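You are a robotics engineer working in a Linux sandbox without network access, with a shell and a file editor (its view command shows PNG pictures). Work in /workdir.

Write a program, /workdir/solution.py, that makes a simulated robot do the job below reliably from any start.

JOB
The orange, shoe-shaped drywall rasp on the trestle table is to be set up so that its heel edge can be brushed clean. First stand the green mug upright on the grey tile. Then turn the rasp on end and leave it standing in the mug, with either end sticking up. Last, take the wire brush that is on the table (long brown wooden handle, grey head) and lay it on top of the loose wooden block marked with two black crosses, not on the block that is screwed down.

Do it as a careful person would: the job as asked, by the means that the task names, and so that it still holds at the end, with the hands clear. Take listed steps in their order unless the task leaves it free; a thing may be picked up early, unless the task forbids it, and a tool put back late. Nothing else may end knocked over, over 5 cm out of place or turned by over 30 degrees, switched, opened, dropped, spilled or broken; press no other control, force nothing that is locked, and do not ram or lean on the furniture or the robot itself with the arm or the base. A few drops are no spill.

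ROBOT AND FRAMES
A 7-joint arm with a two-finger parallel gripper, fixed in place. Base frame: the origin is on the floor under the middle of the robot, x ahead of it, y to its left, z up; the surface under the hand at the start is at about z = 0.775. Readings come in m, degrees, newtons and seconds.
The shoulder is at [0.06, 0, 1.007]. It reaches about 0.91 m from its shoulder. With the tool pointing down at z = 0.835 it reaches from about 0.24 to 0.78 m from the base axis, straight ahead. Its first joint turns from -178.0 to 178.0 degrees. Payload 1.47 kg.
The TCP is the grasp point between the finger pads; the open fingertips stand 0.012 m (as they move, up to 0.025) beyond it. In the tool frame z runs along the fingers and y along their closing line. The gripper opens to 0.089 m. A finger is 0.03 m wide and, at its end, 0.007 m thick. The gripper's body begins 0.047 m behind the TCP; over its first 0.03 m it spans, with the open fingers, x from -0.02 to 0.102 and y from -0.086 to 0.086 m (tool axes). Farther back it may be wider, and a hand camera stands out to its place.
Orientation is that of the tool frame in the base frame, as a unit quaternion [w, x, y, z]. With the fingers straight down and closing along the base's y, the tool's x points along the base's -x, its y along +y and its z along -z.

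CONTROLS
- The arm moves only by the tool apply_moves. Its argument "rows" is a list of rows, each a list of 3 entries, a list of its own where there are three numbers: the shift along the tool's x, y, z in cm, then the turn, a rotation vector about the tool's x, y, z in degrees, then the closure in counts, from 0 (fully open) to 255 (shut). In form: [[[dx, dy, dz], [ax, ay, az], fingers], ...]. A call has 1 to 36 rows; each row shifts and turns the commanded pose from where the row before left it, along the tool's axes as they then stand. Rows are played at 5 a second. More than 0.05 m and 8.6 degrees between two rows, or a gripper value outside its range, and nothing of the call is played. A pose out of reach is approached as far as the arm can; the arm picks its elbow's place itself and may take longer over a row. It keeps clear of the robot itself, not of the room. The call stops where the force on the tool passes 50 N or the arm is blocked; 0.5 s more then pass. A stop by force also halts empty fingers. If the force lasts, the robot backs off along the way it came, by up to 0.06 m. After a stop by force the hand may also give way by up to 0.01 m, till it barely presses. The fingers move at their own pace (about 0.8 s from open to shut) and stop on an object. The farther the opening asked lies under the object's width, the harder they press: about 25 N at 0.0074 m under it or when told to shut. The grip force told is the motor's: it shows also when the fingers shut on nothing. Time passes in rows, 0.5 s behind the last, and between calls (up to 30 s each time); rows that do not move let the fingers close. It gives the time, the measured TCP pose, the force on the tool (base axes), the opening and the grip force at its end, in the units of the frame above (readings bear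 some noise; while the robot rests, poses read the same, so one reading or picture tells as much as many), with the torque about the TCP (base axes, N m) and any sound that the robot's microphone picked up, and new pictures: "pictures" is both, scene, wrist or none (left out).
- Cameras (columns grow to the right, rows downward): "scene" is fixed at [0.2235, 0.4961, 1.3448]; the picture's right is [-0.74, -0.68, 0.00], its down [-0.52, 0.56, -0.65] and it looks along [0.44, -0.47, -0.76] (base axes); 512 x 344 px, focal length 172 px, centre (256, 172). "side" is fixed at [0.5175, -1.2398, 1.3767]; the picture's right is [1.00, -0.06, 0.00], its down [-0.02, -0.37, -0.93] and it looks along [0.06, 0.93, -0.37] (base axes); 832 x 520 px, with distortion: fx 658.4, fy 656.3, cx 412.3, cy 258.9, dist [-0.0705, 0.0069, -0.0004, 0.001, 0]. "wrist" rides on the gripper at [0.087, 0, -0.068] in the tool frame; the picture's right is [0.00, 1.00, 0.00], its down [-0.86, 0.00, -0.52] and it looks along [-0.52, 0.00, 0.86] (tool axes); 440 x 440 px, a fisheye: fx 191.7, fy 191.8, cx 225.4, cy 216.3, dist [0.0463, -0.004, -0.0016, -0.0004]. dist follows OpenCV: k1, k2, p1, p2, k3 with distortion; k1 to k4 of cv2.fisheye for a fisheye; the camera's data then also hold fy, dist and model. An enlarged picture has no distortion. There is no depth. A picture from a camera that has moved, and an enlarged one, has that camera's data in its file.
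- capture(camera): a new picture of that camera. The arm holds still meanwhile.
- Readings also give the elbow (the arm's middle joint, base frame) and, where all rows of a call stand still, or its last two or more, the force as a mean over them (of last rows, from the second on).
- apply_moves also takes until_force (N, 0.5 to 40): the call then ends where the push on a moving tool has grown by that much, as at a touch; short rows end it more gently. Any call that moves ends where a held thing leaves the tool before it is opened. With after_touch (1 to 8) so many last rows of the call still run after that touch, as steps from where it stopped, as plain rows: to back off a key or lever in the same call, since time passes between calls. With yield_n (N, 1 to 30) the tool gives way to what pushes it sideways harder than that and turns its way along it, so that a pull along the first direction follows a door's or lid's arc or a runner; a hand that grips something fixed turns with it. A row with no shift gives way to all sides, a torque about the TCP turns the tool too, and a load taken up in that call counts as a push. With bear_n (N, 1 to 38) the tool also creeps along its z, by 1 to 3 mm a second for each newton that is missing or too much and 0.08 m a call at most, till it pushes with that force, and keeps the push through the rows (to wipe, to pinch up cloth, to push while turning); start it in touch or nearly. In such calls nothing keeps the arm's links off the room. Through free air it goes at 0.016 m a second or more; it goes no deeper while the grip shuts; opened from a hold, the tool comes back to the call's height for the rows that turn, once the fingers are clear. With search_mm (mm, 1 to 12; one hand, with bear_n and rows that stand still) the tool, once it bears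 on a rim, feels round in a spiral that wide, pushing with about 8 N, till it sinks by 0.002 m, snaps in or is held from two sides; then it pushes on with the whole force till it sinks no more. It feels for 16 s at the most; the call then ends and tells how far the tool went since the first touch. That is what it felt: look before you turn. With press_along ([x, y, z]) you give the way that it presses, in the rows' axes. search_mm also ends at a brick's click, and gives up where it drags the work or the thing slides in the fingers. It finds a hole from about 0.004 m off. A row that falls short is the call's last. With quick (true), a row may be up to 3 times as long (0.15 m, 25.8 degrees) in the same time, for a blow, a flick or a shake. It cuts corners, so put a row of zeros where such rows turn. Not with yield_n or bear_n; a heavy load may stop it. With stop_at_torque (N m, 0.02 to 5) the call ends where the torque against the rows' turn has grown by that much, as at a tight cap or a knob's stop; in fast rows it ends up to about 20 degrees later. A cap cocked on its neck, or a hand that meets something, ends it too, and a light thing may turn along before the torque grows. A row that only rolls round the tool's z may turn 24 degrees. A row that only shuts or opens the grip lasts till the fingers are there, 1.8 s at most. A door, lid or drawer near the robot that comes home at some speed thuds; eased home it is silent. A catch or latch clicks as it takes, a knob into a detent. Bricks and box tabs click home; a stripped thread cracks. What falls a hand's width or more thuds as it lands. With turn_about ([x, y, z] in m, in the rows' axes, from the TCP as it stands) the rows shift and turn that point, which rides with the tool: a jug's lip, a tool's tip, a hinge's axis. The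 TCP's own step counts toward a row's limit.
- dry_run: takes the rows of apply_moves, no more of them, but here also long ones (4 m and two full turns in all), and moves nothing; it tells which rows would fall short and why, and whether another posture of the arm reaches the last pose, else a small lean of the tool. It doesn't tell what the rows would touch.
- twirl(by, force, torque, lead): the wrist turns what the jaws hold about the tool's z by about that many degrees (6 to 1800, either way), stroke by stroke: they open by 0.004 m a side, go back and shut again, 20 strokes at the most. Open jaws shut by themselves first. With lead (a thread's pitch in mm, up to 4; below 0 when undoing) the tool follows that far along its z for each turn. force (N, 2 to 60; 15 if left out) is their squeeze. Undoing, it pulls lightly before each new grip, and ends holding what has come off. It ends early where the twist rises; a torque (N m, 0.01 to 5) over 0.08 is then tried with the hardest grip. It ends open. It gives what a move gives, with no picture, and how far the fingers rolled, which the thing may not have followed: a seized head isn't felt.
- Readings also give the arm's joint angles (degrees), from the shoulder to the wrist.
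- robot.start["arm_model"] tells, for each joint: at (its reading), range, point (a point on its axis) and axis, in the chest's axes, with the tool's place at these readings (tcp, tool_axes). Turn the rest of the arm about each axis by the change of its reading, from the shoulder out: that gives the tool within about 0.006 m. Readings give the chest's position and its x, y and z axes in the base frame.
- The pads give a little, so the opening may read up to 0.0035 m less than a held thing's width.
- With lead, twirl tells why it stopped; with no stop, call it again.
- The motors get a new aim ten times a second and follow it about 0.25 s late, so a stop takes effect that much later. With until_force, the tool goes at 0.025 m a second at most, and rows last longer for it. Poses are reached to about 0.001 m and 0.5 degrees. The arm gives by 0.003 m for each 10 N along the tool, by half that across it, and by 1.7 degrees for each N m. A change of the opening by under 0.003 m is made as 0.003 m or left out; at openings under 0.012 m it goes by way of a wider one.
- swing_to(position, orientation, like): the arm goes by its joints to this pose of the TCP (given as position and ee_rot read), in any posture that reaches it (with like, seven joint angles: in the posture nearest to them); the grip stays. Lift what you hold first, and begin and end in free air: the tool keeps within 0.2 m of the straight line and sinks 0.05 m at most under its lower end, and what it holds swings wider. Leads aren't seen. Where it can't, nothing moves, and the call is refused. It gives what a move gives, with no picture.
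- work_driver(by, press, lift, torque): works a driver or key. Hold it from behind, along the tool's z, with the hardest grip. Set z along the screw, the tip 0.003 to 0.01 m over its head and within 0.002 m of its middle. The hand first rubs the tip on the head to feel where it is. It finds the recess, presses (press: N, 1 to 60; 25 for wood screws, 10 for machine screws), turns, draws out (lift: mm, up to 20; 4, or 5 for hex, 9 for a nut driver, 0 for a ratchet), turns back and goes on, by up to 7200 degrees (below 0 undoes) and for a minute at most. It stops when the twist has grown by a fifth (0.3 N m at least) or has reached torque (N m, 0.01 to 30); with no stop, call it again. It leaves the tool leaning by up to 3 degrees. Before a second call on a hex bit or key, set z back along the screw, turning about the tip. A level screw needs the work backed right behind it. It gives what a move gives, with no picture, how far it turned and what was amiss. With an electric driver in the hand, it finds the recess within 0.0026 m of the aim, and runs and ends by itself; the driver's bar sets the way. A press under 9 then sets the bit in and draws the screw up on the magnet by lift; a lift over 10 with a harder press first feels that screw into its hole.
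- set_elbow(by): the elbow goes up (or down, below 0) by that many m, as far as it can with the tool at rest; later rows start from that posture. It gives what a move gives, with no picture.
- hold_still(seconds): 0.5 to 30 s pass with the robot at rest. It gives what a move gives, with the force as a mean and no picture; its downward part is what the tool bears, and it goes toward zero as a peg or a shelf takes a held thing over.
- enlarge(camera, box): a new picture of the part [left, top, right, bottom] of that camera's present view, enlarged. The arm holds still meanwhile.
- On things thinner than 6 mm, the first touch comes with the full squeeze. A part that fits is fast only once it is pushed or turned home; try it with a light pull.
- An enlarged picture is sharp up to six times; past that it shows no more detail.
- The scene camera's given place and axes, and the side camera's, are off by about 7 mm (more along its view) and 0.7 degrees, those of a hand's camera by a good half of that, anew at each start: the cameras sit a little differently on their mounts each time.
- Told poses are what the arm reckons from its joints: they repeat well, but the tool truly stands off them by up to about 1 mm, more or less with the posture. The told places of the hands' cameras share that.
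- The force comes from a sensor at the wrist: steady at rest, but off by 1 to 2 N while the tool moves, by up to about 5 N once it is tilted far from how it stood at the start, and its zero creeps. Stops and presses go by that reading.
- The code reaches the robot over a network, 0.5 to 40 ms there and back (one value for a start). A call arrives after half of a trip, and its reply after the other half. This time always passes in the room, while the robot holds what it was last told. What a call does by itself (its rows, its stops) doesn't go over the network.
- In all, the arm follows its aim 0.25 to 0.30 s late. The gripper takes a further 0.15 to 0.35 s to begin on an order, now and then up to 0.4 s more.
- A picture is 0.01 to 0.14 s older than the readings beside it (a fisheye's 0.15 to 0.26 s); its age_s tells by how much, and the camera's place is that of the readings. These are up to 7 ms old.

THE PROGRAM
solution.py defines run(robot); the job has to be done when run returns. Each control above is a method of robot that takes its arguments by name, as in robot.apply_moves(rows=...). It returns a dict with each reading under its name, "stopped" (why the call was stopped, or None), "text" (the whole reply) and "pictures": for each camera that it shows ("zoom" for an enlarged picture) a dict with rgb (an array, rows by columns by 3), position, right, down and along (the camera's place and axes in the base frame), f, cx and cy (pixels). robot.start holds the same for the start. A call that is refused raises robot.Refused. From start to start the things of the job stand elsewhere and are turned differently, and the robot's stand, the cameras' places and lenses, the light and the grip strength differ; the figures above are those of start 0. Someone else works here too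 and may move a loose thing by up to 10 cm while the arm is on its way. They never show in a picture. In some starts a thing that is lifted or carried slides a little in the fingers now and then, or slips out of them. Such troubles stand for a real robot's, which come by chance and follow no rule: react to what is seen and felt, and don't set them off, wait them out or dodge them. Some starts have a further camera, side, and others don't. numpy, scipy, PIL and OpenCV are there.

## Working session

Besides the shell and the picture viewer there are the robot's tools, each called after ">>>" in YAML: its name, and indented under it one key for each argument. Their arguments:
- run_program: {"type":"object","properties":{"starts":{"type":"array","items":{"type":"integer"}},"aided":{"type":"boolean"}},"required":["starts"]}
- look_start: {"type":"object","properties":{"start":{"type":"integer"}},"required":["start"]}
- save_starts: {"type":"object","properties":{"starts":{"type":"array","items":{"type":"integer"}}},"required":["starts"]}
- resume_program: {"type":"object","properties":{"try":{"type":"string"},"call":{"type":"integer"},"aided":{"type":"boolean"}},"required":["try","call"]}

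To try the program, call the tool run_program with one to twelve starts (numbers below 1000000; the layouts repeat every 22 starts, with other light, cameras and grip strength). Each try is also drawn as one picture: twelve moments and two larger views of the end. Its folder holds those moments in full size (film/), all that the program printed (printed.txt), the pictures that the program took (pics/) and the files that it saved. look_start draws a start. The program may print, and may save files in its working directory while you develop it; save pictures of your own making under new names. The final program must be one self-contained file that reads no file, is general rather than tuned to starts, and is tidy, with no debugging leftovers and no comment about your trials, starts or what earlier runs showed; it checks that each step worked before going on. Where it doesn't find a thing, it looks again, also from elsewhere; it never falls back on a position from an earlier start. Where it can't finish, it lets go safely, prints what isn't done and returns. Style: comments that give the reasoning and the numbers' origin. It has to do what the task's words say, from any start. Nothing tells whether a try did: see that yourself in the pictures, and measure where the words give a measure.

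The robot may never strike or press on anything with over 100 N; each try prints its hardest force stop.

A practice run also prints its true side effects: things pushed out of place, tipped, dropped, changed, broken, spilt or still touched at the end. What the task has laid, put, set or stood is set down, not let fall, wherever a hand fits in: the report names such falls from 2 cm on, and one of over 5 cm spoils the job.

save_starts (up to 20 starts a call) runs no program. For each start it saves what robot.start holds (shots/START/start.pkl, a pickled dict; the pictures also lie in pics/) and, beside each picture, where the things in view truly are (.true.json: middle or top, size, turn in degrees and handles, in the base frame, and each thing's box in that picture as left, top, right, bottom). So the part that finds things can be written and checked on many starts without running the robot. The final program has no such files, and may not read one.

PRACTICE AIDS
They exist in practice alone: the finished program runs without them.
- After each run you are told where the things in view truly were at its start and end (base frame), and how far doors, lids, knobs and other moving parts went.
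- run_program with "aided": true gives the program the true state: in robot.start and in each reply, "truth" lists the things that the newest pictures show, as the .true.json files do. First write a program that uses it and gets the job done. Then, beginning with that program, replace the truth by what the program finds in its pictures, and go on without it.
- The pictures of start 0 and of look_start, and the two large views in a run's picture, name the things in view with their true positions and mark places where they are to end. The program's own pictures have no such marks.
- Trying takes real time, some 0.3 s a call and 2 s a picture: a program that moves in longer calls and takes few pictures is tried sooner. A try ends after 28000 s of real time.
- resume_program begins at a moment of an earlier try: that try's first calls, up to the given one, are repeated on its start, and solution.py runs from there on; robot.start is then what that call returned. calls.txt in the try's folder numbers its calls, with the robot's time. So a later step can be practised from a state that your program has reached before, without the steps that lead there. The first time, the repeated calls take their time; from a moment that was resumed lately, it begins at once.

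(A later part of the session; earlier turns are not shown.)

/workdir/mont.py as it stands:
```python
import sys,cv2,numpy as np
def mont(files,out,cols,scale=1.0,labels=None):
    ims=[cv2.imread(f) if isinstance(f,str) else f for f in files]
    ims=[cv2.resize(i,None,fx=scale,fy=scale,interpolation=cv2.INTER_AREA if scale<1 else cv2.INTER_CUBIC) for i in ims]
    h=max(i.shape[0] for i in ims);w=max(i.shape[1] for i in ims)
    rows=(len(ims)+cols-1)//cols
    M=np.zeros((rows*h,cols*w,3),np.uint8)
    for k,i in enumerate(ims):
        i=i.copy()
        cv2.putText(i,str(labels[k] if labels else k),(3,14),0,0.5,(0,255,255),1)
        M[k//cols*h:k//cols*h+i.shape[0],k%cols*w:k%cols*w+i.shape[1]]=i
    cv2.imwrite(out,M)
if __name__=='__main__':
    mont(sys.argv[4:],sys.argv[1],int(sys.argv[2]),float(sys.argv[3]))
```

```bash
cd /workdir; R=runs/005_start3; cut -c1-230 $R/printed.txt | head -130 | grep -v -e ^chest -e ^elbow -e ^ee_rot -e ^joints
```

```text
go [ 0.3825 -0.3274  0.9158] got [ 0.3819 -0.3277  0.916 ] rot err [-0.05 -0.07  0.14] None [-9.0, -10.8, -35.4, 141.9, -24.1, 29.6, 35.5] 3.5
    [0.0, 0.0, 0.1] [0.0, 0.0, 0.0] 0.0887 0.1
   TRUE {'name': 'mug', 'centre': [0.344, -0.329, 0.822], 'yaw': 120.0, 'tilt': 0, 'foot_top_z': [0.775, 0.87]}
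go [ 0.3825 -0.3274  0.8558] got [ 0.3877 -0.3303  0.8663] rot err [-0.95  0.78 -0.32] None [-8.6, -1.8, -36.6, 144.0, -23.5, 19.0, 36.6] 4.7
    [2.9, 1.7, 16.0] [-0.19, 0.64, -0.1] 0.0873 0.0
weigh t: 7.3; position: [0.3867, -0.3291, 0.8636]; ee_rot: [0.093, 0.849, -0.498, 0.153]; wrist_force: [2.5, 1.9, 12.3]; mean force: [2.5, 2.02, 12.55]; torque: [-0.18, 0.43, -0.04]; width: 0.0861; finger_force: 0.0; joint angles:
grip 0.0261 20.9 [0.2, 0.0, 0.1]
go [ 0.3825 -0.3274  0.8958] got [ 0.3823 -0.3276  0.8955] rot err [0.01 0.03 0.15] None [-9.2, -7.8, -35.7, 143.3, -23.4, 25.4, 35.3] 14.4
    [0.4, -0.1, -0.4] [0.0, 0.03, -0.01] 0.0261 21.2
weigh t: 16.9; position: [0.3822, -0.3277, 0.8956]; ee_rot: [0.088, 0.848, -0.501, 0.15]; wrist_force: [0.3, -0.2, -0.4]; mean force: [0.33, -0.11, -0.35]; torque: [0.01, 0.02, 0.0]; width: 0.0261; finger_force: 20.6; joint angles
   TRUE {'name': 'mug', 'centre': [0.221, -0.316, 0.806], 'yaw': 55.0, 'tilt': 89, 'foot_top_z': [0.744, 0.867]}
go [0.6757 0.0358 0.8958] got [0.6766 0.035  0.8962] rot err [-0.16 -0.01  0.18] None [12.9, 20.5, -10.7, 109.8, 11.4, 30.5, -15.2] 21.3
    [-0.1, -0.1, 0.0] [0.0, -0.02, 0.01] 0.0261 20.8
   TRUE {'name': 'mug', 'centre': [0.221, -0.316, 0.806], 'yaw': 55.0, 'tilt': 89, 'foot_top_z': [0.744, 0.867]}
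go [0.6757 0.0358 0.8728] got [0.6762 0.0352 0.8725] rot err [-0.16 -0.01  0.18] None [12.2, 22.7, -9.8, 110.9, 12.5, 27.3, -16.0] 22.5
    [-0.1, 0.0, -0.1] [0.0, -0.03, 0.02] 0.0261 20.9
go [0.6757 0.0358 0.8568] got [0.6769 0.0353 0.857 ] rot err [-0.17  0.11  0.18] None [11.8, 24.4, -9.2, 111.3, 13.3, 25.2, -16.7] 24.9
    [-0.2, -0.3, 0.1] [0.03, -0.03, 0.01] 0.0261 21.1
t: 24.9
position: [0.6769, 0.0353, 0.857]
wrist_force: [-0.2, -0.3, 0.1]
torque: [0.03, -0.03, 0.01]
width: 0.0261
finger_force: 21.1
joint angles: [11.8, 24.4, -9.2, 111.3, 13.3, 25.2, -16.7]
weigh t: 27.4; position: [0.6769, 0.0353, 0.8572]; ee_rot: [-0.014, 0.981, 0.084, 0.174]; wrist_force: [-0.2, -0.2, 0.1]; mean force: [-0.11, -0.22, 0.09]; torque: [0.02, -0.03, 0.01]; width: 0.0261; finger_force: 21.2; joint angl
grip 0.0887 0.0 [-0.1, -0.1, 0.0]
go [0.6757 0.0358 0.9768] got [0.6766 0.0353 0.9771] rot err [-0.17  0.11  0.18] None [13.3, 14.7, -11.6, 103.9, 7.9, 42.0, -12.2] 30.2
    [-0.1, 0.0, 0.0] [-0.01, -0.02, 0.01] 0.0887 0.0
   TRUE {'name': 'mug', 'centre': [0.221, -0.316, 0.806], 'yaw': 55.0, 'tilt': 89, 'foot_top_z': [0.744, 0.867]}
grip 0.0647 0.1 [-0.2, -0.1, 0.0]
go [0.8367 0.0164 0.9467] got [0.8375 0.0155 0.9465] rot err [-0.32 -0.3   0.08] None [18.4, 56.4, -26.8, 48.6, 0.8, 57.0, 46.8] 33.6
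    [0.7, -0.3, -0.3] [0.03, 0.07, 0.0] 0.0647 0.0
go [0.8444 0.01   0.8567] got [0.8452 0.0092 0.8584] rot err [ 0.02 -0.03  0.1 ] None [18.1, 62.0, -26.2, 53.3, 0.9, 46.7, 49.0] 35.5
    [0.0, 0.0, -0.3] [-0.01, -0.02, 0.0] 0.0647 0.1
   TRUE {'name': 'drywall rasp', 'centre': [0.898, -0.035, 0.798], 'yaw': -40.0, 'tilt': 0, 'foot_top_z': [0.775, 0.821]}
go [ 0.8597 -0.0029  0.8067] got [ 0.8604 -0.0036  0.8079] rot err [-0.08  0.01  0.08] None [14.1, 71.7, -25.0, 43.0, 1.6, 46.7, 49.3] 37.4
    [0.0, -0.2, -0.3] [0.01, -0.03, 0.02] 0.0647 0.1
weigh t: 40.0; position: [0.8607, -0.0036, 0.8076]; ee_rot: [0.089, 0.907, -0.331, 0.243]; wrist_force: [0.1, -0.3, -0.2]; mean force: [0.12, -0.19, -0.14]; torque: [0.02, -0.01, 0.02]; width: 0.0647; finger_force: 0.1; joint angl
grip 0.0389 27.5 [0.1, -0.5, 1.2]
   TRUE {'name': 'drywall rasp', 'centre': [0.898, -0.035, 0.798], 'yaw': -40.0, 'tilt': 0, 'foot_top_z': [0.775, 0.821]}
go [0.8444 0.01   0.8567] got [0.8452 0.0092 0.8565] rot err [-0.01 -0.16  0.06] None [17.9, 62.2, -25.9, 53.1, 0.7, 46.8, 49.0] 44.0
    [0.4, 0.0, -1.6] [0.03, 0.05, 0.01] 0.0389 28.3
weigh t: 46.5; position: [0.845, 0.0089, 0.8566]; ee_rot: [0.088, 0.908, -0.331, 0.242]; wrist_force: [0.4, -0.1, -1.5]; mean force: [0.4, -0.17, -1.48]; torque: [0.04, 0.07, 0.01]; width: 0.0389; finger_force: 28.0; joint angles:
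   TRUE {'name': 'drywall rasp', 'centre': [0.882, -0.022, 0.847], 'yaw': -40.0, 'tilt': 0, 'foot_top_z': [0.824, 0.871]}
go [0.7831 0.0614 1.0567] got [0.7841 0.0607 1.0565] rot err [-0.18 -0.24  0.12] None [26.8, 41.5, -28.7, 56.3, -3.5, 65.2, 48.9] 49.0
    [0.3, -0.4, -1.8] [0.07, 0.05, 0.01] 0.0389 28.1
   TRUE {'name': 'drywall rasp', 'centre': [0.821, 0.029, 1.047], 'yaw': -40.0, 'tilt': 0, 'foot_top_z': [1.023, 1.07]}
would fall short: row 3, 4, 5, 6, 7, 8, 9, 10, 11, 12, 13 (row 3: the arm is stretched; short by 0.0 m and 7.0 degrees; no clear posture reaches the last pose from here)
go [0.677  0.0273 1.062 ] got [0.6779 0.0278 1.0621] rot err [ 0.23 -0.08  0.06] None [36.2, 41.6, -42.8, 55.8, -3.1, 91.7, 91.3] 51.0
    [0.4, 0.3, -1.9] [-0.02, 0.05, -0.01] 0.0389 28.1
go [0.677  0.0273 1.062 ] got [0.678  0.0267 1.062 ] rot err [ 0.   -0.23  0.  ] None [-9.2, 39.2, -15.1, 63.3, 64.9, 103.5, 68.2] 54.0
    [-0.3, -0.4, -1.1] [-0.03, -0.03, -0.01] 0.0389 28.1
   TRUE {'name': 'drywall rasp', 'centre': [0.678, 0.036, 1.013], 'yaw': 66.0, 'tilt': 90, 'foot_top_z': [0.943, 1.084]}
go [0.677  0.0273 1.012 ] got [0.6785 0.027  1.0121] rot err [-0.11  0.02 -0.03] None [-8.3, 40.3, -14.9, 68.7, 64.1, 99.7, 62.8] 55.1
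    [-0.6, -0.4, -1.2] [-0.01, -0.06, -0.05] 0.0389 28.5
   TRUE {'name': 'drywall rasp', 'centre': [0.678, 0.036, 0.963], 'yaw': 48.0, 'tilt': 90, 'foot_top_z': [0.893, 1.033]}
go [0.677  0.0273 0.924 ] got [0.6786 0.0273 0.9234] rot err [-0.07 -0.16  0.04] None [-6.5, 45.5, -16.3, 73.9, 65.5, 94.9, 54.3] 59.2
    [-0.2, -0.3, -0.8] [-0.05, -0.04, 0.0] 0.0389 27.5
go [0.677  0.0273 0.904 ] got [0.6785 0.027  0.9032] rot err [ 0.   -0.09  0.  ] None [-6.5, 47.0, -15.9, 74.4, 65.7, 93.7, 52.6] 62.0
    [-0.2, -0.7, -0.7] [-0.04, -0.03, -0.03] 0.0389 28.0
t: 62.0
position: [0.6785, 0.027, 0.9032]
wrist_force: [-0.2, -0.7, -0.7]
torque: [-0.04, -0.03, -0.03]
width: 0.0389
finger_force: 28.0
joint angles: [-6.5, 47.0, -15.9, 74.4, 65.7, 93.7, 52.6]
weigh t: 64.5; position: [0.6785, 0.027, 0.9034]; ee_rot: [-0.353, 0.613, -0.612, -0.354]; wrist_force: [-0.4, -0.5, -0.9]; mean force: [-0.35, -0.5, -0.82]; torque: [-0.04, -0.05, -0.05]; width: 0.0389; finger_force: 28.1; joint 
   TRUE {'name': 'drywall rasp', 'centre': [0.679, 0.036, 0.855], 'yaw': 47.0, 'tilt': 90, 'foot_top_z': [0.785, 0.925]}
grip 0.0571 0.0 [-0.4, -0.4, 0.4]
   TRUE {'name': 'drywall rasp', 'centre': [0.676, -0.004, 0.809], 'yaw': 91.0, 'tilt': 175, 'foot_top_z': [0.779, 0.838]}
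grip 0.0887 0.1 [-0.3, -0.4, 0.4]
go [ 0.677  -0.0419  0.984 ] got [ 0.6778 -0.0422  0.983 ] rot err [-0.11  0.02 -0.03] None [-15.0, 48.2, -16.1, 59.8, 63.8, 105.5, 60.0] 68.3
    [-0.2, -0.2, 0.1] [-0.01, -0.03, -0.01] 0.0887 0.1
go [ 0.677  -0.0419  1.084 ] got [ 0.6781 -0.043   1.083 ] rot err [-0.1   0.09  0.15] None [-19.0, 48.4, -13.3, 44.6, 65.7, 113.0, 73.0] 69.4
    [0.0, -0.5, 0.0] [0.03, -0.01, 0.01] 0.0887 0.1
   TRUE {'name': 'drywall rasp', 'centre': [0.674, 0.0, 0.805], 'yaw': 89.0, 'tilt': 166, 'foot_top_z': [0.765, 0.845]}
[-37.6, -42.3, -31.8, 145.6, -41.8, 42.6, 35.3]
grip 0.0508 0.0 [0.5, 0.0, -0.2]
go [ 0.1628 -0.4072  0.8868] got [ 0.1626 -0.408   0.8867] rot err [-0.33  0.34  0.11] None [-56.8, -13.5, -30.8, 156.0, -76.2, 2.0, 66.6] 75.4
    [0.3, -0.2, -0.2] [0.01, 0.02, -0.02] 0.0508 0.1
   TRUE {'name': 'wire brush', 'centre': [0.158, -0.415, 0.788], 'yaw': -77.0, 'tilt': 0, 'foot_top_z': [0.775, 0.801]}
go [ 0.1628 -0.4072  0.8068] got [ 0.1623 -0.409   0.8096] rot err [0.06 0.05 0.06] None [-59.4, 6.3, -17.8, 139.4, -168.5, 0.4, 172.1] 77.6
    [-2.5, 0.1, 4.8] [0.31, -0.24, 0.16] 0.0508 0.4
weigh t: 80.2; position: [0.1624, -0.4091, 0.8095]; ee_rot: [0.192, 0.73, -0.613, 0.231]; wrist_force: [-2.3, 0.4, 4.8]; mean force: [-2.3, 0.38, 4.73]; torque: [0.33, -0.21, 0.16]; width: 0.0508; finger_force: 0.1; joint angles: 
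grip 0.022 27.6 [-0.4, 2.1, 5.3]
go [ 0.1628 -0.4072  0.8468] got [ 0.1618 -0.4082  0.8467] rot err [0.04 0.2  0.06] None [-54.4, -1.0, -30.8, 143.4, -133.7, -3.5, 129.2] 83.7
    [-1.0, 0.3, -1.9] [-0.07, 0.0, 0.08] 0.022 27.7
weigh t: 86.2; position: [0.1622, -0.4085, 0.847]; ee_rot: [0.194, 0.731, -0.612, 0.232]; wrist_force: [-0.4, -0.1, -1.2]; mean force: [-0.5, 0.05, -1.24]; torque: [0.03, 0.07, 0.04]; width: 0.022; finger_force: 27.6; joint angles
   TRUE {'name': 'wire brush', 'centre': [0.163, -0.413, 0.826], 'yaw': -78.0, 'tilt': 0, 'foot_top_z': [0.812, 0.84]}
go [ 0.1628 -0.4072  0.9568] got [ 0.1632 -0.4081  0.9568] rot err [-0.3   0.36  0.02] None [-49.9, -29.5, -30.1, 156.8, -47.8, 18.8, 40.4] 87.8
    [0.3, 0.0, -0.9] [0.02, 0.02, -0.04] 0.022 28.5
go [ 0.4499 -0.5058  0.9448] got [ 0.4498 -0.5077  0.9442] rot err [-0.31  0.06 -0.07] None [-27.5, 17.6, -25.0, 114.9, 29.7, 15.6, -27.4] 89.9
    [0.3, -0.1, -1.2] [-0.03, -0.01, 0.0] 0.022 28.0
go [ 0.5703 -0.6396  0.9048] got [ 0.5694 -0.6416  0.9049] rot err [-0.26  0.16 -0.06] None [-40.4, 57.3, -21.0, 57.4, 30.2, 34.0, -18.7] 91.6
    [0.0, -0.3, -1.4] [0.0, -0.03, 0.01] 0.022 27.8
   TRUE {'name': 'wire brush', 'centre': [0.573, -0.646, 0.884], 'yaw': -46.0, 'tilt': 1, 'foot_top_z': [0.87, 0.898]}
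go [ 0.5837 -0.6545  0.8528] got [ 0.5823 -0.6565  0.853 ] rot err [-0.26  0.16 -0.06] None [-43.1, 68.2, -19.8, 45.6, 29.7, 34.2, -16.7] 93.4
    [0.3, -0.1, -1.4] [0.02, 0.01, -0.02] 0.022 28.1
go [ 0.5837 -0.6545  0.8368] got [ 0.5831 -0.6569  0.8466] rot err [-0.33  0.33 -0.03] stopped in row 6: the force on the tool changed by as much as was asked; the commanded pose now lies on the row's line, as far along as the too
    [0.6, -0.5, -0.1] [-0.03, -0.03, -0.01] 0.022 28.1
t: 95.2
position: [0.5831, -0.6569, 0.8466]
wrist_force: [0.6, -0.5, -0.1]
torque: [-0.03, -0.03, -0.01]
width: 0.022
finger_force: 28.1
joint angles: [-43.2, 69.1, -19.6, 45.2, 29.7, 33.7, -16.7]
stopped in row 6: the force on the tool changed by as much as was asked; the commanded pose now lies on the row's line, as far along as the tool got
weigh t: 97.7; position: [0.5831, -0.6569, 0.8466]; ee_rot: [0.126, 0.87, -0.388, 0.276]; wrist_force: [0.3, -0.1, -0.2]; mean force: [0.53, -0.3, -0.13]; torque: [0.06, 0.02, 0.0]; width: 0.022; finger_force: 27.9; joint angles: 
grip 0.0473 0.0 [0.3, -0.3, -0.1]
go [ 0.5447 -0.6143  0.9585] got [ 0.5451 -0.6141  0.9587] rot err [-0.09  0.05  0.1 ] None [-37.4, 44.3, -21.9, 71.3, 28.5, 33.6, -19.9] 100.5
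    [0.3, -0.1, -0.3] [0.0, -0.01, 0.0] 0.0473 0.2
   TRUE {'name': 'wire brush', 'centre': [0.586, -0.661, 0.826], 'yaw': -47.0, 'tilt': 0, 'foot_top_z': [0.813, 0.839]}
```

View /workdir/runs/005_start3/film.png

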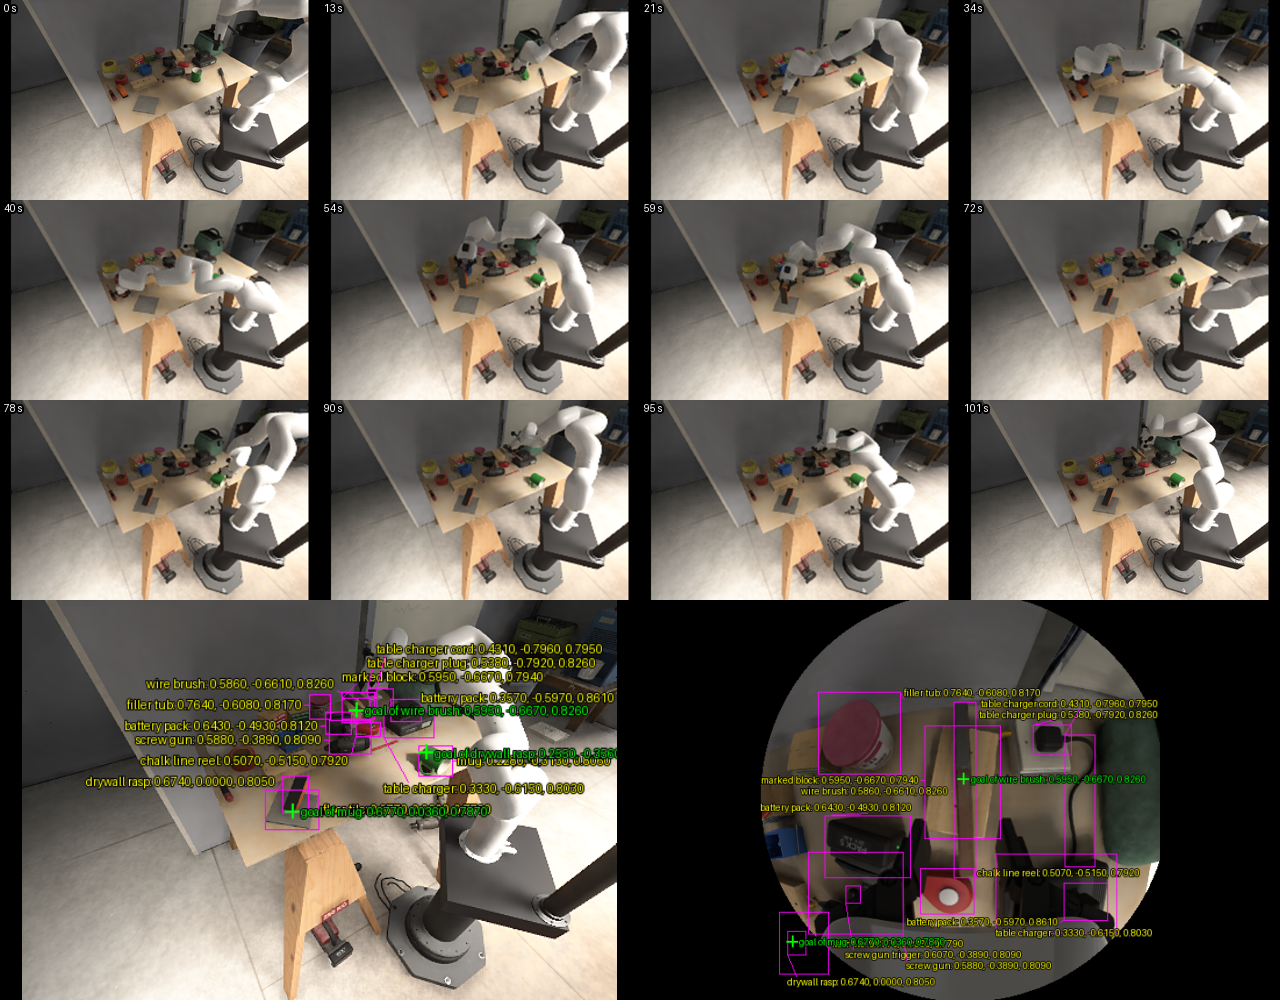

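```bash
cd /workdir; R=runs/005_start3; python3 mont.py v/a.png 4 1 $(ls $R/pics/*wrist.png | grep -v 000_ ); cat $R/calls.txt | head -30 | cut -c1-150
```

```text
1 2.6 s swing_to
2 3.5 s apply_moves
3 3.6 s capture
4 3.6 s capture
5 4.7 s apply_moves
6 7.3 s hold_still
7 12.8 s apply_moves
8 14.4 s apply_moves
9 16.9 s hold_still
10 16.9 s capture
11 16.9 s capture
12 21.3 s apply_moves
13 21.3 s capture
14 21.4 s capture
15 22.5 s apply_moves
16 24.9 s apply_moves
17 27.4 s hold_still
18 28.9 s apply_moves
19 30.2 s apply_moves
20 30.2 s capture
21 30.3 s capture
22 31.5 s apply_moves
23 33.6 s apply_moves
24 35.5 s apply_moves
25 35.5 s capture
26 35.5 s capture
27 37.4 s apply_moves
28 40.0 s hold_still
29 42.1 s apply_moves
30 42.1 s capture
```

View /workdir/v/a.png

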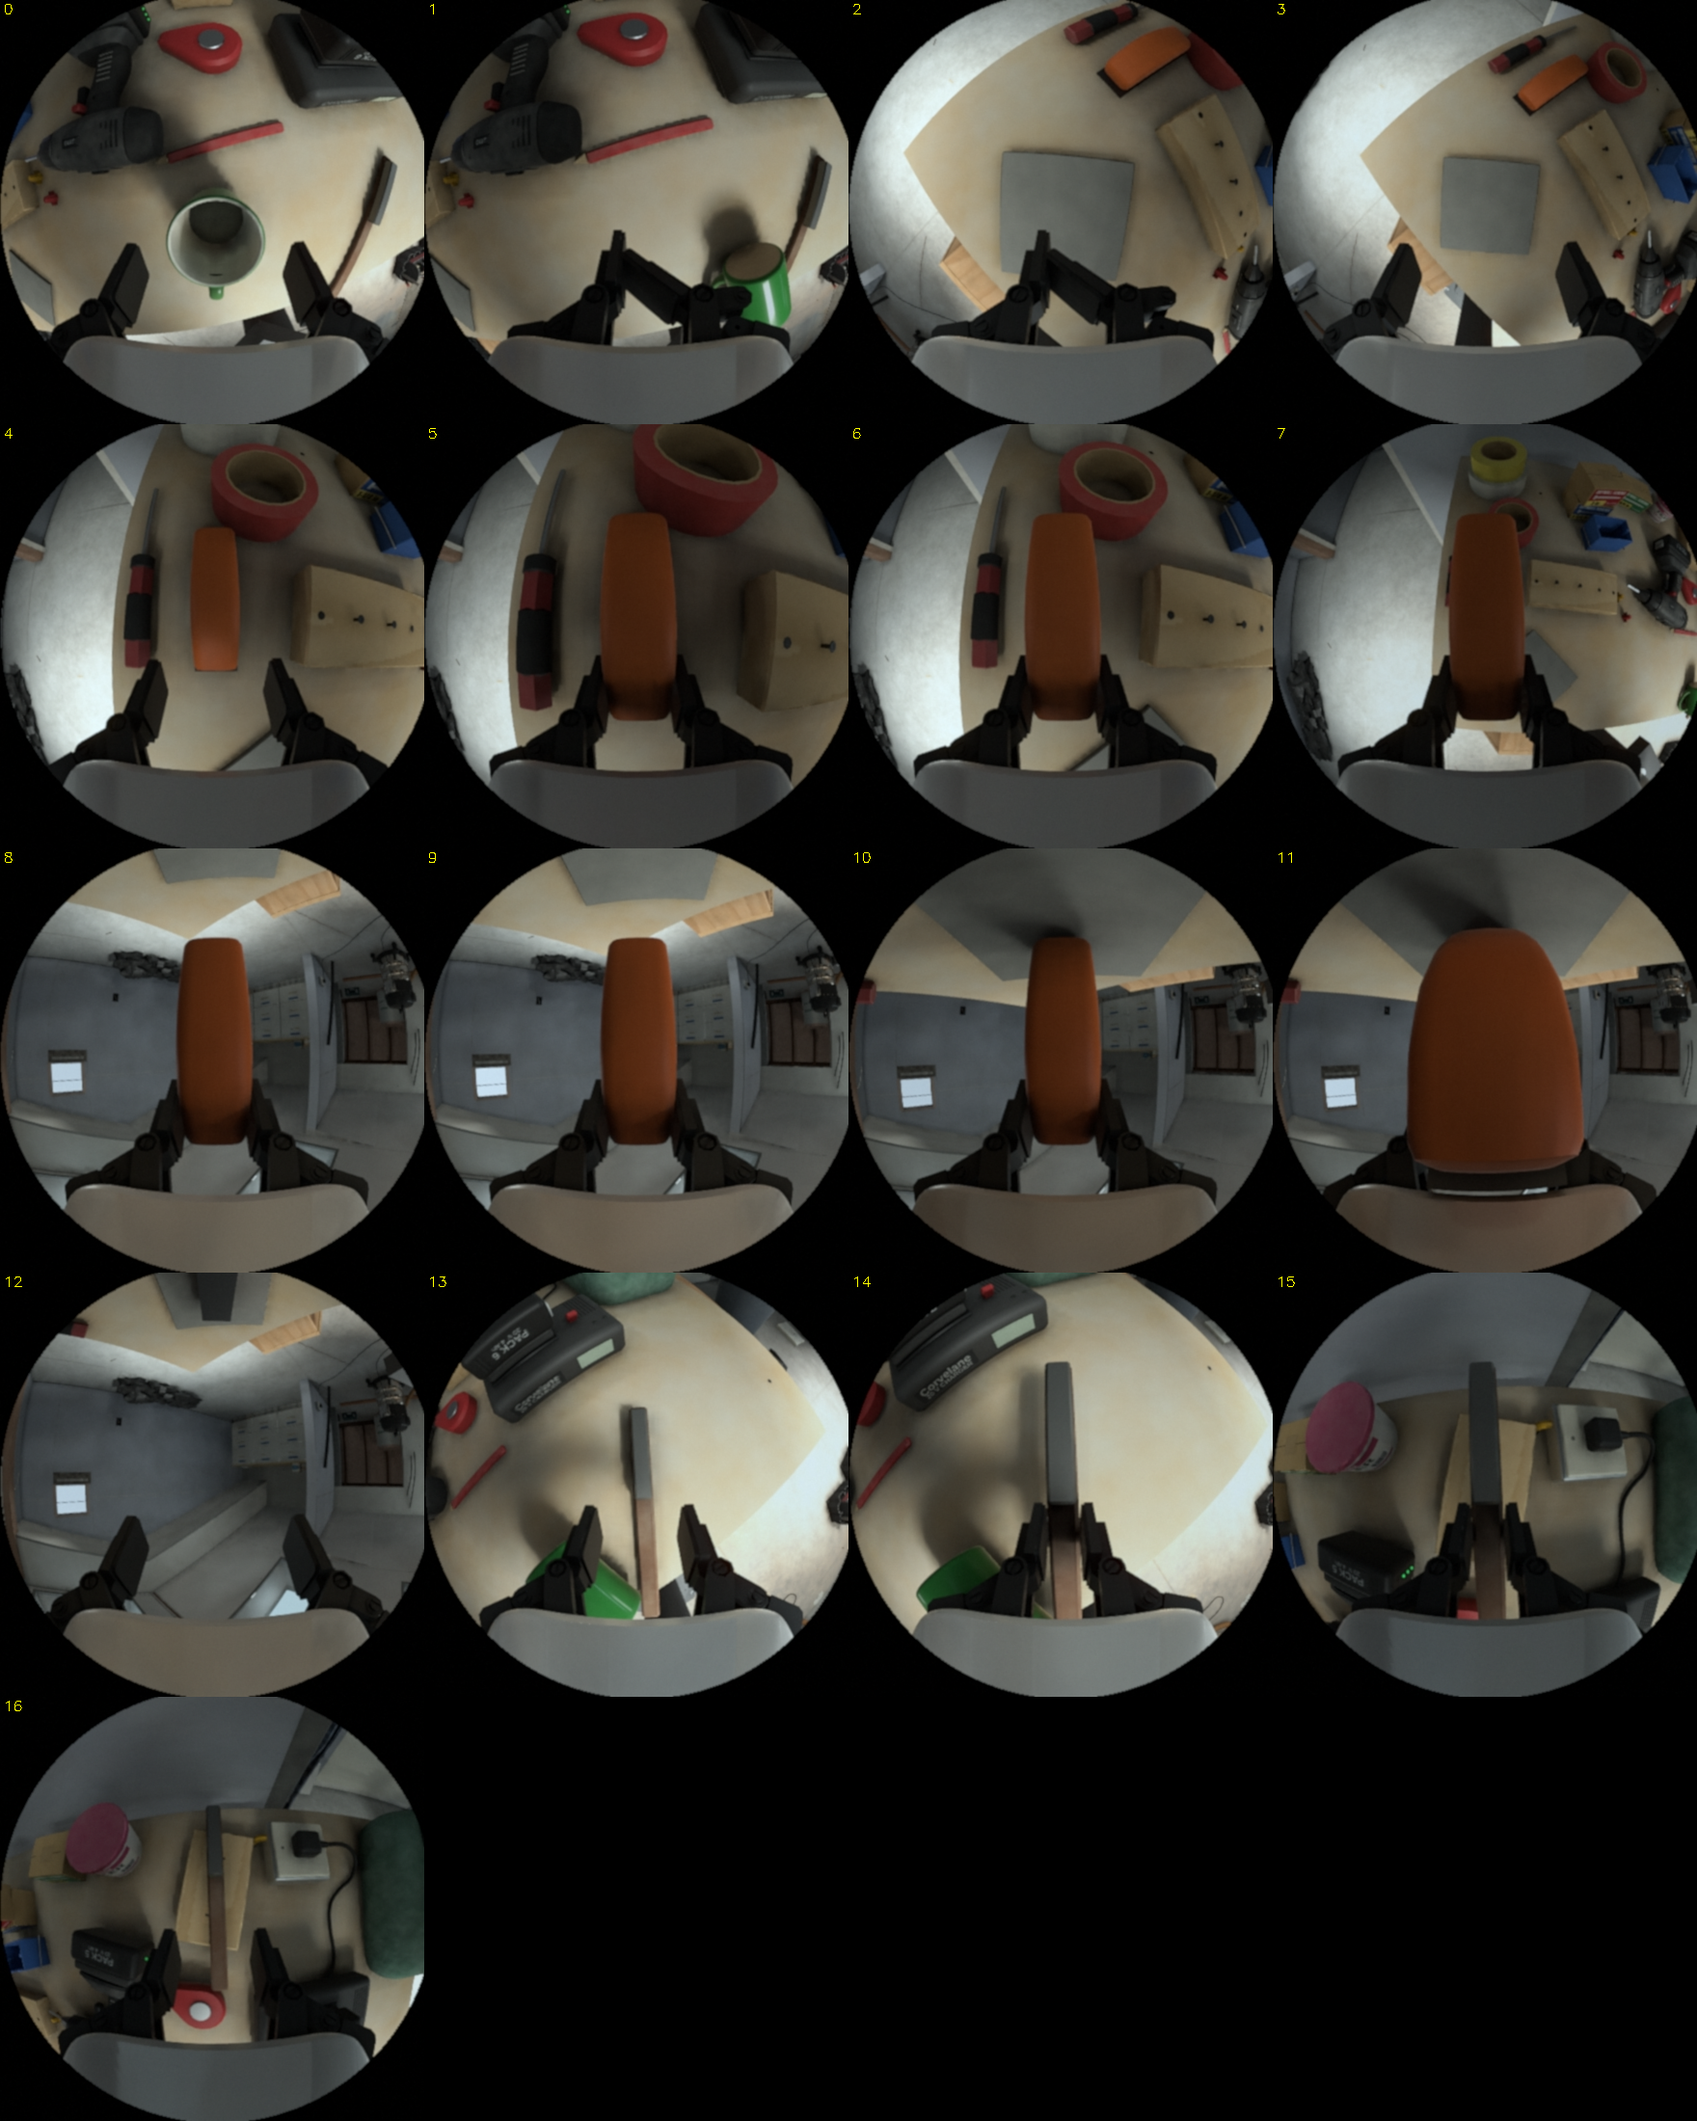

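```bash
cd /workdir; cat > dev/e4.py <<'E'
import numpy as np, cv2, pickle, time
from scipy.spatial.transform import Rotation as Rot
def rotation(pose):
    pose=np.asarray(pose,float)
    return Rot.from_euler('ZXY',np.stack([pose[...,3],pose[...,5],-pose[...,4]],-1),degrees=True).as_matrix()*[1,-1,-1]
def azim(p): return np.degrees(np.arctan2(p[1],p[0]))
def wrap(a): return (a+180)%360-180
def d(y): return np.array([np.cos(np.radians(y)),np.sin(np.radians(y)),0])
class Arm:
    def __init__(s,r): s.r=r; s.grip=0; s.take(r.start)
    def take(s,o):
        s.o=o; w,x,y,z=o['ee_rot']; R=Rot.from_quat([x,y,z,w]).as_matrix()
        h,roll,l=Rot.from_matrix(R*[1,-1,-1]).as_euler('ZXY',degrees=True); a=azim(o['position'])
        s.pose=np.array([*o['position'],a+wrap(h-a),-l,roll])
    def go(s,*way):
        P=[s.pose]
        for w in way:
            a=P[-1]; n=int(max(1,np.ceil(np.linalg.norm((w-a)[:3])/0.045),np.ceil(np.linalg.norm((w-a)[3:])/7.5)))
            P+=[a+(w-a)*(i+1)/n for i in range(n)]
        P=np.array(P+[P[-1]]*2); R=rotation(P)
        rows=[[(R[i].T@(P[i+1,:3]-P[i,:3])*100).tolist(),Rot.from_matrix(R[i].T@R[i+1]).as_rotvec(degrees=True).tolist(),s.grip] for i in range(len(P)-1)]
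        for i in range(0,len(rows),36): s.take(s.r.apply_moves(rows=rows[i:i+36]))
        e=s.pose-P[-1]
        if s.o['stopped'] or np.abs(e[:3]).max()>0.002: print('ERR',np.round(P[-1],3),np.round(e,4),s.o['stopped'],s.o['joint angles'])
def eye(cam,h,l):
    p=np.array([*cam,h,l,0.]); p[:3]-=rotation(p)@[0.087,0,-0.068]; return p
def run(robot):
    a=Arm(robot); log=[]; t0=time.time()
    T={t['name']:t for t in robot.start['truth']}
    def shot(tag,box=None):
        o=robot.enlarge(camera='wrist',box=box) if box else robot.capture(camera='wrist')
        log.append(dict(tag=tag,pic=list(o['pictures'].values())[0],truth=o.get('truth'),pose=a.pose.copy(),width=a.o['width'],q=a.o['joint angles']))
    poses=[eye((0.55*d(az)+[0,0,1.16]),az+(25 if i%2 else -25),(22,40,40,22)[i%4]) for i,az in enumerate(range(80,-81,-20))]
    x,y,z,w=Rot.from_matrix(rotation(poses[0])).as_quat()
    mid=eye(0.55*d(azim(a.pose))+[0,0,1.16],azim(a.pose),31); x,y,z,w=Rot.from_matrix(rotation(mid)).as_quat()
    a.take(robot.swing_to(position=mid[:3].tolist(),orientation=[w,x,y,z],like=[azim(a.pose),0,0,110,0,40,0]))
    a.go(*[eye(0.55*d(az)+[0,0,1.16],az,31) for az in np.linspace(azim(a.pose),80,5)[1:-1]],poses[0])
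    for p in poses: a.go(p); shot('inner')
    A=azim(T['marked block']['centre'])<-25
    for az in (range(-80,21,20) if A else range(-40,61,20)):
        a.go(eye(0.78*d(az)+[0,0,1.15],az,31)); shot('outer')
    for name,z in (('drywall rasp',1.03),('floor tile',1.03),('mug',1.06),('wire brush',1.03),('marked block',1.05)):
        c=np.array(T[name]['centre']); az=azim(c); r=min(np.hypot(*c[:2]),0.86); r=max(r,0.46); c=r*d(az)+[0,0,z]
        up=a.pose.copy(); up[2]=1.0; p=eye(c,az,31); q=p.copy(); q[2]=1.0
        a.go(up,q,p); shot(name+' top'); shot(name+' zoom',[115,90,335,310])
        if name in ('drywall rasp','marked block'):
            for dr,dt in ((-0.03,0.06),(-0.08,0),(-0.03,-0.06)):
                a.go(eye(c+dr*d(az)+dt*d(az+90),az,31)); shot(name+' side')
    pickle.dump(log,open('log.pkl','wb')); print(time.time()-t0)
E
cp dev/e4.py solution.py
```

```text
(no output)
```

>>> run_program:
  starts: [0,1,2,3]
  aided: true

```text
start 0: the program ran to its end; ended at 71 s after 59 calls; force stops 0; side effects: none; picture: runs/006_start0/film.png
truly, at the start (base frame, m): mug middle [0.52, 0.108, 0.822], turned 80.0 degrees; floor tile middle [0.478, 0.62, 0.779], turned -180.0 degrees; drywall rasp middle [0.649, 0.602, 0.798], turned -159.0 degrees; wire brush middle [0.421, -0.311, 0.788], turned 95.0 degrees; marked block middle [0.9, -0.064, 0.794], turned 85.0 degrees; battery pack middle [0.725, -0.17, 0.861], turned -90.0 degrees; pack six release button middle [0.725, -0.227, 0.86], turned to -0.0 degrees (shut 0.0, open 12.0)
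truly, at the end (base frame, m): mug middle [0.52, 0.108, 0.822], turned 80.0 degrees; floor tile middle [0.478, 0.62, 0.779], turned -180.0 degrees; drywall rasp middle [0.649, 0.602, 0.798], turned -159.0 degrees; wire brush middle [0.421, -0.311, 0.788], turned 95.0 degrees; marked block middle [0.9, -0.064, 0.794], turned 85.0 degrees; battery pack middle [0.725, -0.17, 0.861], turned -90.0 degrees; pack six release button middle [0.725, -0.227, 0.86], turned to -0.0 degrees (shut 0.0, open 12.0); table charger middle [0.72, -0.2, 0.803], turned -90.0 degrees; table charger switch middle [0.707, -0.25, 0.837], turned to -0.0 degrees (shut 0.0, open 52.0); chalk line reel middle [0.773, -0.005, 0.792], turned 60.0 degrees; table charger plug middle [0.99, -0.18, 0.826], turned 0.0 degrees; table charger cord middle [0.918, -0.259, 0.795]; carpenter pencil middle [0.64, 0.0, 0.779], turned 90.0 degrees; battery pack middle [0.854, 0.106, 0.812], turned 75.0 degrees; screw gun middle [0.741, 0.141, 0.809], turned 75.0 degrees; screw gun direction switch middle [0.728, 0.148, 0.812], slid to 0.0 (shut 0.0, open 0.008)
truly, parts that move: pack six release button turns from 0 (shut) to 12 (open) degrees: -0 at the start, -0 to -0 on the way, -0 at the end; table charger switch turns from 0 (shut) to 52 (open) degrees: -0 at the start, -0 to -0 on the way, -0 at the end; screw gun chuck turns from 0 (shut) to 360 (open) degrees: -0 at the start, -0 to -0 on the way, -0 at the end; screw gun direction switch slides from 0 (shut) to 8 (open) mm: 0 at the start, 0 to 0 on the way, 0 at the end; screw gun trigger slides from 0 (shut) to 8 (open) mm: -0 at the start, -0 to -0 on the way, -0 at the end; pack five release button turns from 0 (shut) to 12 (open) degrees: -0 at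 the start, -0 to -0 on the way, -0 at the end; first cleat screw slides from 0 (shut) to 10 (open) mm: 0 at the start, 0 to 0 on the way, 0 at the end; second cleat screw slides from 0 (shut) to 10 (open) mm: 0 at the start, 0 to 0 on the way, 0 at the end
ERR [ 0.064  0.496  1.064 55.    22.     0.   ] [-0.0028 -0.0021  0.0004  0.3819  0.0273  0.0318] None [32.9, -19.9, 54.9, 118.5, 5.2, 54.6, 31.2]
151.78787517547607

start 1: the program ran to its end; ended at 67 s after 59 calls; force stops 0; side effects: none; picture: runs/006_start1/film.png
truly, at the start (base frame, m): mug middle [0.256, -0.304, 0.822], turned 17.0 degrees; floor tile middle [0.696, 0.058, 0.779], turned -114.0 degrees; drywall rasp middle [0.863, -0.046, 0.798], turned -38.0 degrees; wire brush middle [0.276, -0.43, 0.788], turned 51.0 degrees; marked block middle [0.615, -0.629, 0.794], turned -35.0 degrees
truly, at the end (base frame, m): mug middle [0.213, -0.388, 0.822], turned 6.0 degrees; floor tile middle [0.696, 0.058, 0.779], turned -114.0 degrees; drywall rasp middle [0.863, -0.046, 0.798], turned -38.0 degrees; wire brush middle [0.276, -0.43, 0.788], turned 51.0 degrees; marked block middle [0.615, -0.629, 0.794], turned -35.0 degrees; battery pack middle [0.357, -0.597, 0.861], turned -135.0 degrees; chalk line reel middle [0.507, -0.515, 0.792], turned 15.0 degrees; pack six release button middle [0.317, -0.638, 0.86], turned to -0.0 degrees (shut 0.0, open 12.0); table charger plug middle [0.538, -0.792, 0.826], turned -45.0 degrees; battery pack middle [0.643, -0.493, 0.812], turned 30.0 degrees; table charger middle [0.333, -0.615, 0.803], turned -135.0 degrees; table charger switch middle [0.288, -0.641, 0.837], turned to -0.0 degrees (shut 0.0, open 52.0); table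 charger cord middle [0.431, -0.796, 0.795]; carpenter pencil middle [0.417, -0.417, 0.779], turned 45.0 degrees; screw gun trigger middle [0.607, -0.389, 0.809], slid to -0.0 (shut 0.0, open 0.008); screw gun middle [0.588, -0.389, 0.809], turned 30.0 degrees
truly, parts that move: screw gun chuck turns from 0 (shut) to 360 (open) degrees: -0 at the start, -0 to -0 on the way, -0 at the end; screw gun direction switch slides from 0 (shut) to 8 (open) mm: 0 at the start, 0 to 0 on the way, 0 at the end; screw gun trigger slides from 0 (shut) to 8 (open) mm: -0 at the start, -0 to -0 on the way, -0 at the end; pack five release button turns from 0 (shut) to 12 (open) degrees: -0 at the start, -0 to -0 on the way, -0 at the end; pack six release button turns from 0 (shut) to 12 (open) degrees: -0 at the start, -0 to -0 on the way, -0 at the end; table charger switch turns from 0 (shut) to 52 (open) degrees: -0 at the start, -0 to -0 on the way, -0 at the end; first cleat screw slides from 0 (shut) to 10 (open) mm: 0 at the start, 0 to 0 on the way, 0 at the end; third cleat screw slides from 0 (shut) to 16 (open) mm: -0 at the start, -0 to -0 on the way, -0 at the end
ERR [ 0.064  0.496  1.064 55.    22.     0.   ] [-0.0017 -0.003  -0.0006  0.11    0.2275 -0.0234] None [63.6, -12.4, 29.0, 118.9, -9.2, 54.5, 42.0]
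148.56494665145874

start 2: the program ran to its end; ended at 68 s after 59 calls; force stops 0; side effects: none; picture: runs/006_start2/film.png
truly, at the start (base frame, m): mug middle [0.385, -0.148, 0.822], turned 64.0 degrees; floor tile middle [0.672, 0.104, 0.779], turned 26.0 degrees; drywall rasp middle [0.792, -0.027, 0.798], turned 33.0 degrees; wire brush middle [0.204, -0.427, 0.788], turned -43.0 degrees; marked block middle [0.632, -0.656, 0.794], turned -46.0 degrees; screw gun middle [0.588, -0.389, 0.809], turned 30.0 degrees; screw gun direction switch middle [0.584, -0.374, 0.812], slid to 0.0 (shut 0.0, open 0.008); wire nut middle [0.626, -0.23, 0.788], turned -45.0 degrees; screw gun chuck middle [0.644, -0.295, 0.807], turned to -0.0 degrees (shut 0.0, open 360.0); carpenter pencil middle [0.417, -0.417, 0.779], turned 45.0 degrees; screw gun trigger middle [0.607, -0.389, 0.809], slid to -0.0 (shut 0.0, open 0.008); wire nut middle [0.675, -0.244, 0.788], turned -45.0 degrees
truly, at the end (base frame, m): mug middle [0.385, -0.148, 0.822], turned 64.0 degrees; floor tile middle [0.672, 0.104, 0.779], turned 26.0 degrees; drywall rasp middle [0.792, -0.027, 0.798], turned 33.0 degrees; wire brush middle [0.204, -0.427, 0.788], turned -43.0 degrees; marked block middle [0.632, -0.656, 0.794], turned -46.0 degrees; battery pack middle [0.357, -0.597, 0.861], turned -135.0 degrees; chalk line reel middle [0.507, -0.515, 0.792], turned 15.0 degrees; table charger plug middle [0.538, -0.792, 0.826], turned -45.0 degrees; battery pack middle [0.643, -0.493, 0.812], turned 30.0 degrees; table charger middle [0.333, -0.615, 0.803], turned -135.0 degrees; table charger switch middle [0.288, -0.641, 0.837], turned to -0.0 degrees (shut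 0.0, open 52.0); table charger cord middle [0.431, -0.796, 0.795]; carpenter pencil middle [0.417, -0.417, 0.779], turned 45.0 degrees; pack five release button middle [0.692, -0.463, 0.812], turned to -0.0 degrees (shut 0.0, open 12.0); screw gun trigger middle [0.607, -0.389, 0.809], slid to -0.0 (shut 0.0, open 0.008); screw gun middle [0.588, -0.389, 0.809], turned 30.0 degrees
truly, parts that move: screw gun direction switch slides from 0 (shut) to 8 (open) mm: 0 at the start, 0 to 0 on the way, 0 at the end; screw gun chuck turns from 0 (shut) to 360 (open) degrees: -0 at the start, -0 to -0 on the way, -0 at the end; screw gun trigger slides from 0 (shut) to 8 (open) mm: -0 at the start, -0 to -0 on the way, -0 at the end; pack five release button turns from 0 (shut) to 12 (open) degrees: -0 at the start, -0 to -0 on the way, -0 at the end; table charger switch turns from 0 (shut) to 52 (open) degrees: -0 at the start, -0 to -0 on the way, -0 at the end; pack six release button turns from 0 (shut) to 12 (open) degrees: -0 at the start, -0 to -0 on the way, -0 at the end; first cleat screw slides from 0 (shut) to 10 (open) mm: 0 at the start, 0 to 0 on the way, 0 at the end; second cleat screw slides from 0 (shut) to 10 (open) mm: 0 at the start, 0 to 0 on the way, 0 at the end
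ERR [ 0.064  0.496  1.064 55.    22.     0.   ] [ 0.0002  0.0002  0.0032 -0.0119  0.1703  0.158 ] None [32.4, -19.7, 55.1, 118.0, 5.0, 54.5, 31.4]
141.69792795181274

start 3: the program ran to its end; ended at 69 s after 59 calls; force stops 0; side effects: none; picture: runs/006_start3/film.png
truly, at the start (base frame, m): mug middle [0.374, -0.312, 0.822], turned 119.0 degrees; floor tile middle [0.677, 0.036, 0.779], turned -176.0 degrees; drywall rasp middle [0.898, -0.035, 0.798], turned -40.0 degrees; wire brush middle [0.164, -0.414, 0.788], turned -80.0 degrees; marked block middle [0.595, -0.667, 0.794], turned 122.0 degrees; carpenter pencil middle [0.417, -0.417, 0.779], turned 45.0 degrees; battery pack middle [0.357, -0.597, 0.861], turned -135.0 degrees; screw gun middle [0.588, -0.389, 0.809], turned 30.0 degrees; pack six release button middle [0.317, -0.638, 0.86], turned to -0.0 degrees (shut 0.0, open 12.0); screw gun direction switch middle [0.584, -0.374, 0.812], slid to 0.0 (shut 0.0, open 0.008); chalk line reel middle [0.507, -0.515, 0.792], turned 15.0 degrees; table charger switch middle [0.288, -0.641, 0.837], turned to -0.0 degrees (shut 0.0, open 52.0); table charger middle [0.333, -0.615, 0.803], turned -135.0 degrees; screw gun trigger middle [0.607, -0.389, 0.809], slid to -0.0 (shut 0.0, open 0.008); screw gun chuck middle [0.644, -0.295, 0.807], turned to -0.0 degrees (shut 0.0, open 360.0); wire nut middle [0.626, -0.23, 0.788], turned -45.0 degrees
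truly, at the end (base frame, m): mug middle [0.374, -0.312, 0.822], turned 119.0 degrees; floor tile middle [0.677, 0.036, 0.779], turned -176.0 degrees; drywall rasp middle [0.898, -0.035, 0.798], turned -40.0 degrees; wire brush middle [0.164, -0.414, 0.788], turned -80.0 degrees; marked block middle [0.595, -0.667, 0.794], turned 122.0 degrees; battery pack middle [0.357, -0.597, 0.861], turned -135.0 degrees; pack six release button middle [0.317, -0.638, 0.86], turned to -0.0 degrees (shut 0.0, open 12.0); chalk line reel middle [0.507, -0.515, 0.792], turned 15.0 degrees; table charger plug middle [0.538, -0.792, 0.826], turned -45.0 degrees; table charger middle [0.333, -0.615, 0.803], turned -135.0 degrees; table charger switch middle [0.288, -0.641, 0.837], turned to -0.0 degrees (shut 0.0, open 52.0); table charger cord middle [0.431, -0.796, 0.795]; battery pack middle [0.643, -0.493, 0.812], turned 30.0 degrees; carpenter pencil middle [0.417, -0.417, 0.779], turned 45.0 degrees; screw gun middle [0.588, -0.389, 0.809], turned 30.0 degrees; screw gun trigger middle [0.607, -0.389, 0.809], slid to -0.0 (shut 0.0, open 0.008)
truly, parts that move: pack six release button turns from 0 (shut) to 12 (open) degrees: -0 at the start, -0 to -0 on the way, -0 at the end; screw gun direction switch slides from 0 (shut) to 8 (open) mm: 0 at the start, 0 to 0 on the way, 0 at the end; table charger switch turns from 0 (shut) to 52 (open) degrees: -0 at the start, -0 to -0 on the way, -0 at the end; screw gun trigger slides from 0 (shut) to 8 (open) mm: -0 at the start, -0 to -0 on the way, -0 at the end; screw gun chuck turns from 0 (shut) to 360 (open) degrees: -0 at the start, -0 to -0 on the way, -0 at the end; pack five release button turns from 0 (shut) to 12 (open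) degrees: -0 at the start, -0 to -0 on the way, -0 at the end; first cleat screw slides from 0 (shut) to 10 (open) mm: 0 at the start, 0 to 0 on the way, 0 at the end; second cleat screw slides from 0 (shut) to 10 (open) mm: 0 at the start, 0 to 0 on the way, 0 at the end
ERR [  0.344  -0.287   0.957 -39.836  31.      0.   ] [-0.0006  0.0004 -0.0022 -0.0632  0.1631  0.2049] None [-38.7, -30.6, -8.3, 160.0, -1.2, 19.4, -6.0]
140.66442799568176
```

```bash
cd /workdir; tail -n 20 runs/00[6-9]*/printed.txt
```

```text
==> runs/006_start0/printed.txt <==
ERR [ 0.064  0.496  1.064 55.    22.     0.   ] [-0.0028 -0.0021  0.0004  0.3819  0.0273  0.0318] None [32.9, -19.9, 54.9, 118.5, 5.2, 54.6, 31.2]
151.78787517547607

==> runs/006_start1/printed.txt <==
ERR [ 0.064  0.496  1.064 55.    22.     0.   ] [-0.0017 -0.003  -0.0006  0.11    0.2275 -0.0234] None [63.6, -12.4, 29.0, 118.9, -9.2, 54.5, 42.0]
148.56494665145874

==> runs/006_start2/printed.txt <==
ERR [ 0.064  0.496  1.064 55.    22.     0.   ] [ 0.0002  0.0002  0.0032 -0.0119  0.1703  0.158 ] None [32.4, -19.7, 55.1, 118.0, 5.0, 54.5, 31.4]
141.69792795181274

==> runs/006_start3/printed.txt <==
ERR [  0.344  -0.287   0.957 -39.836  31.      0.   ] [-0.0006  0.0004 -0.0022 -0.0632  0.1631  0.2049] None [-38.7, -30.6, -8.3, 160.0, -1.2, 19.4, -6.0]
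140.66442799568176
```

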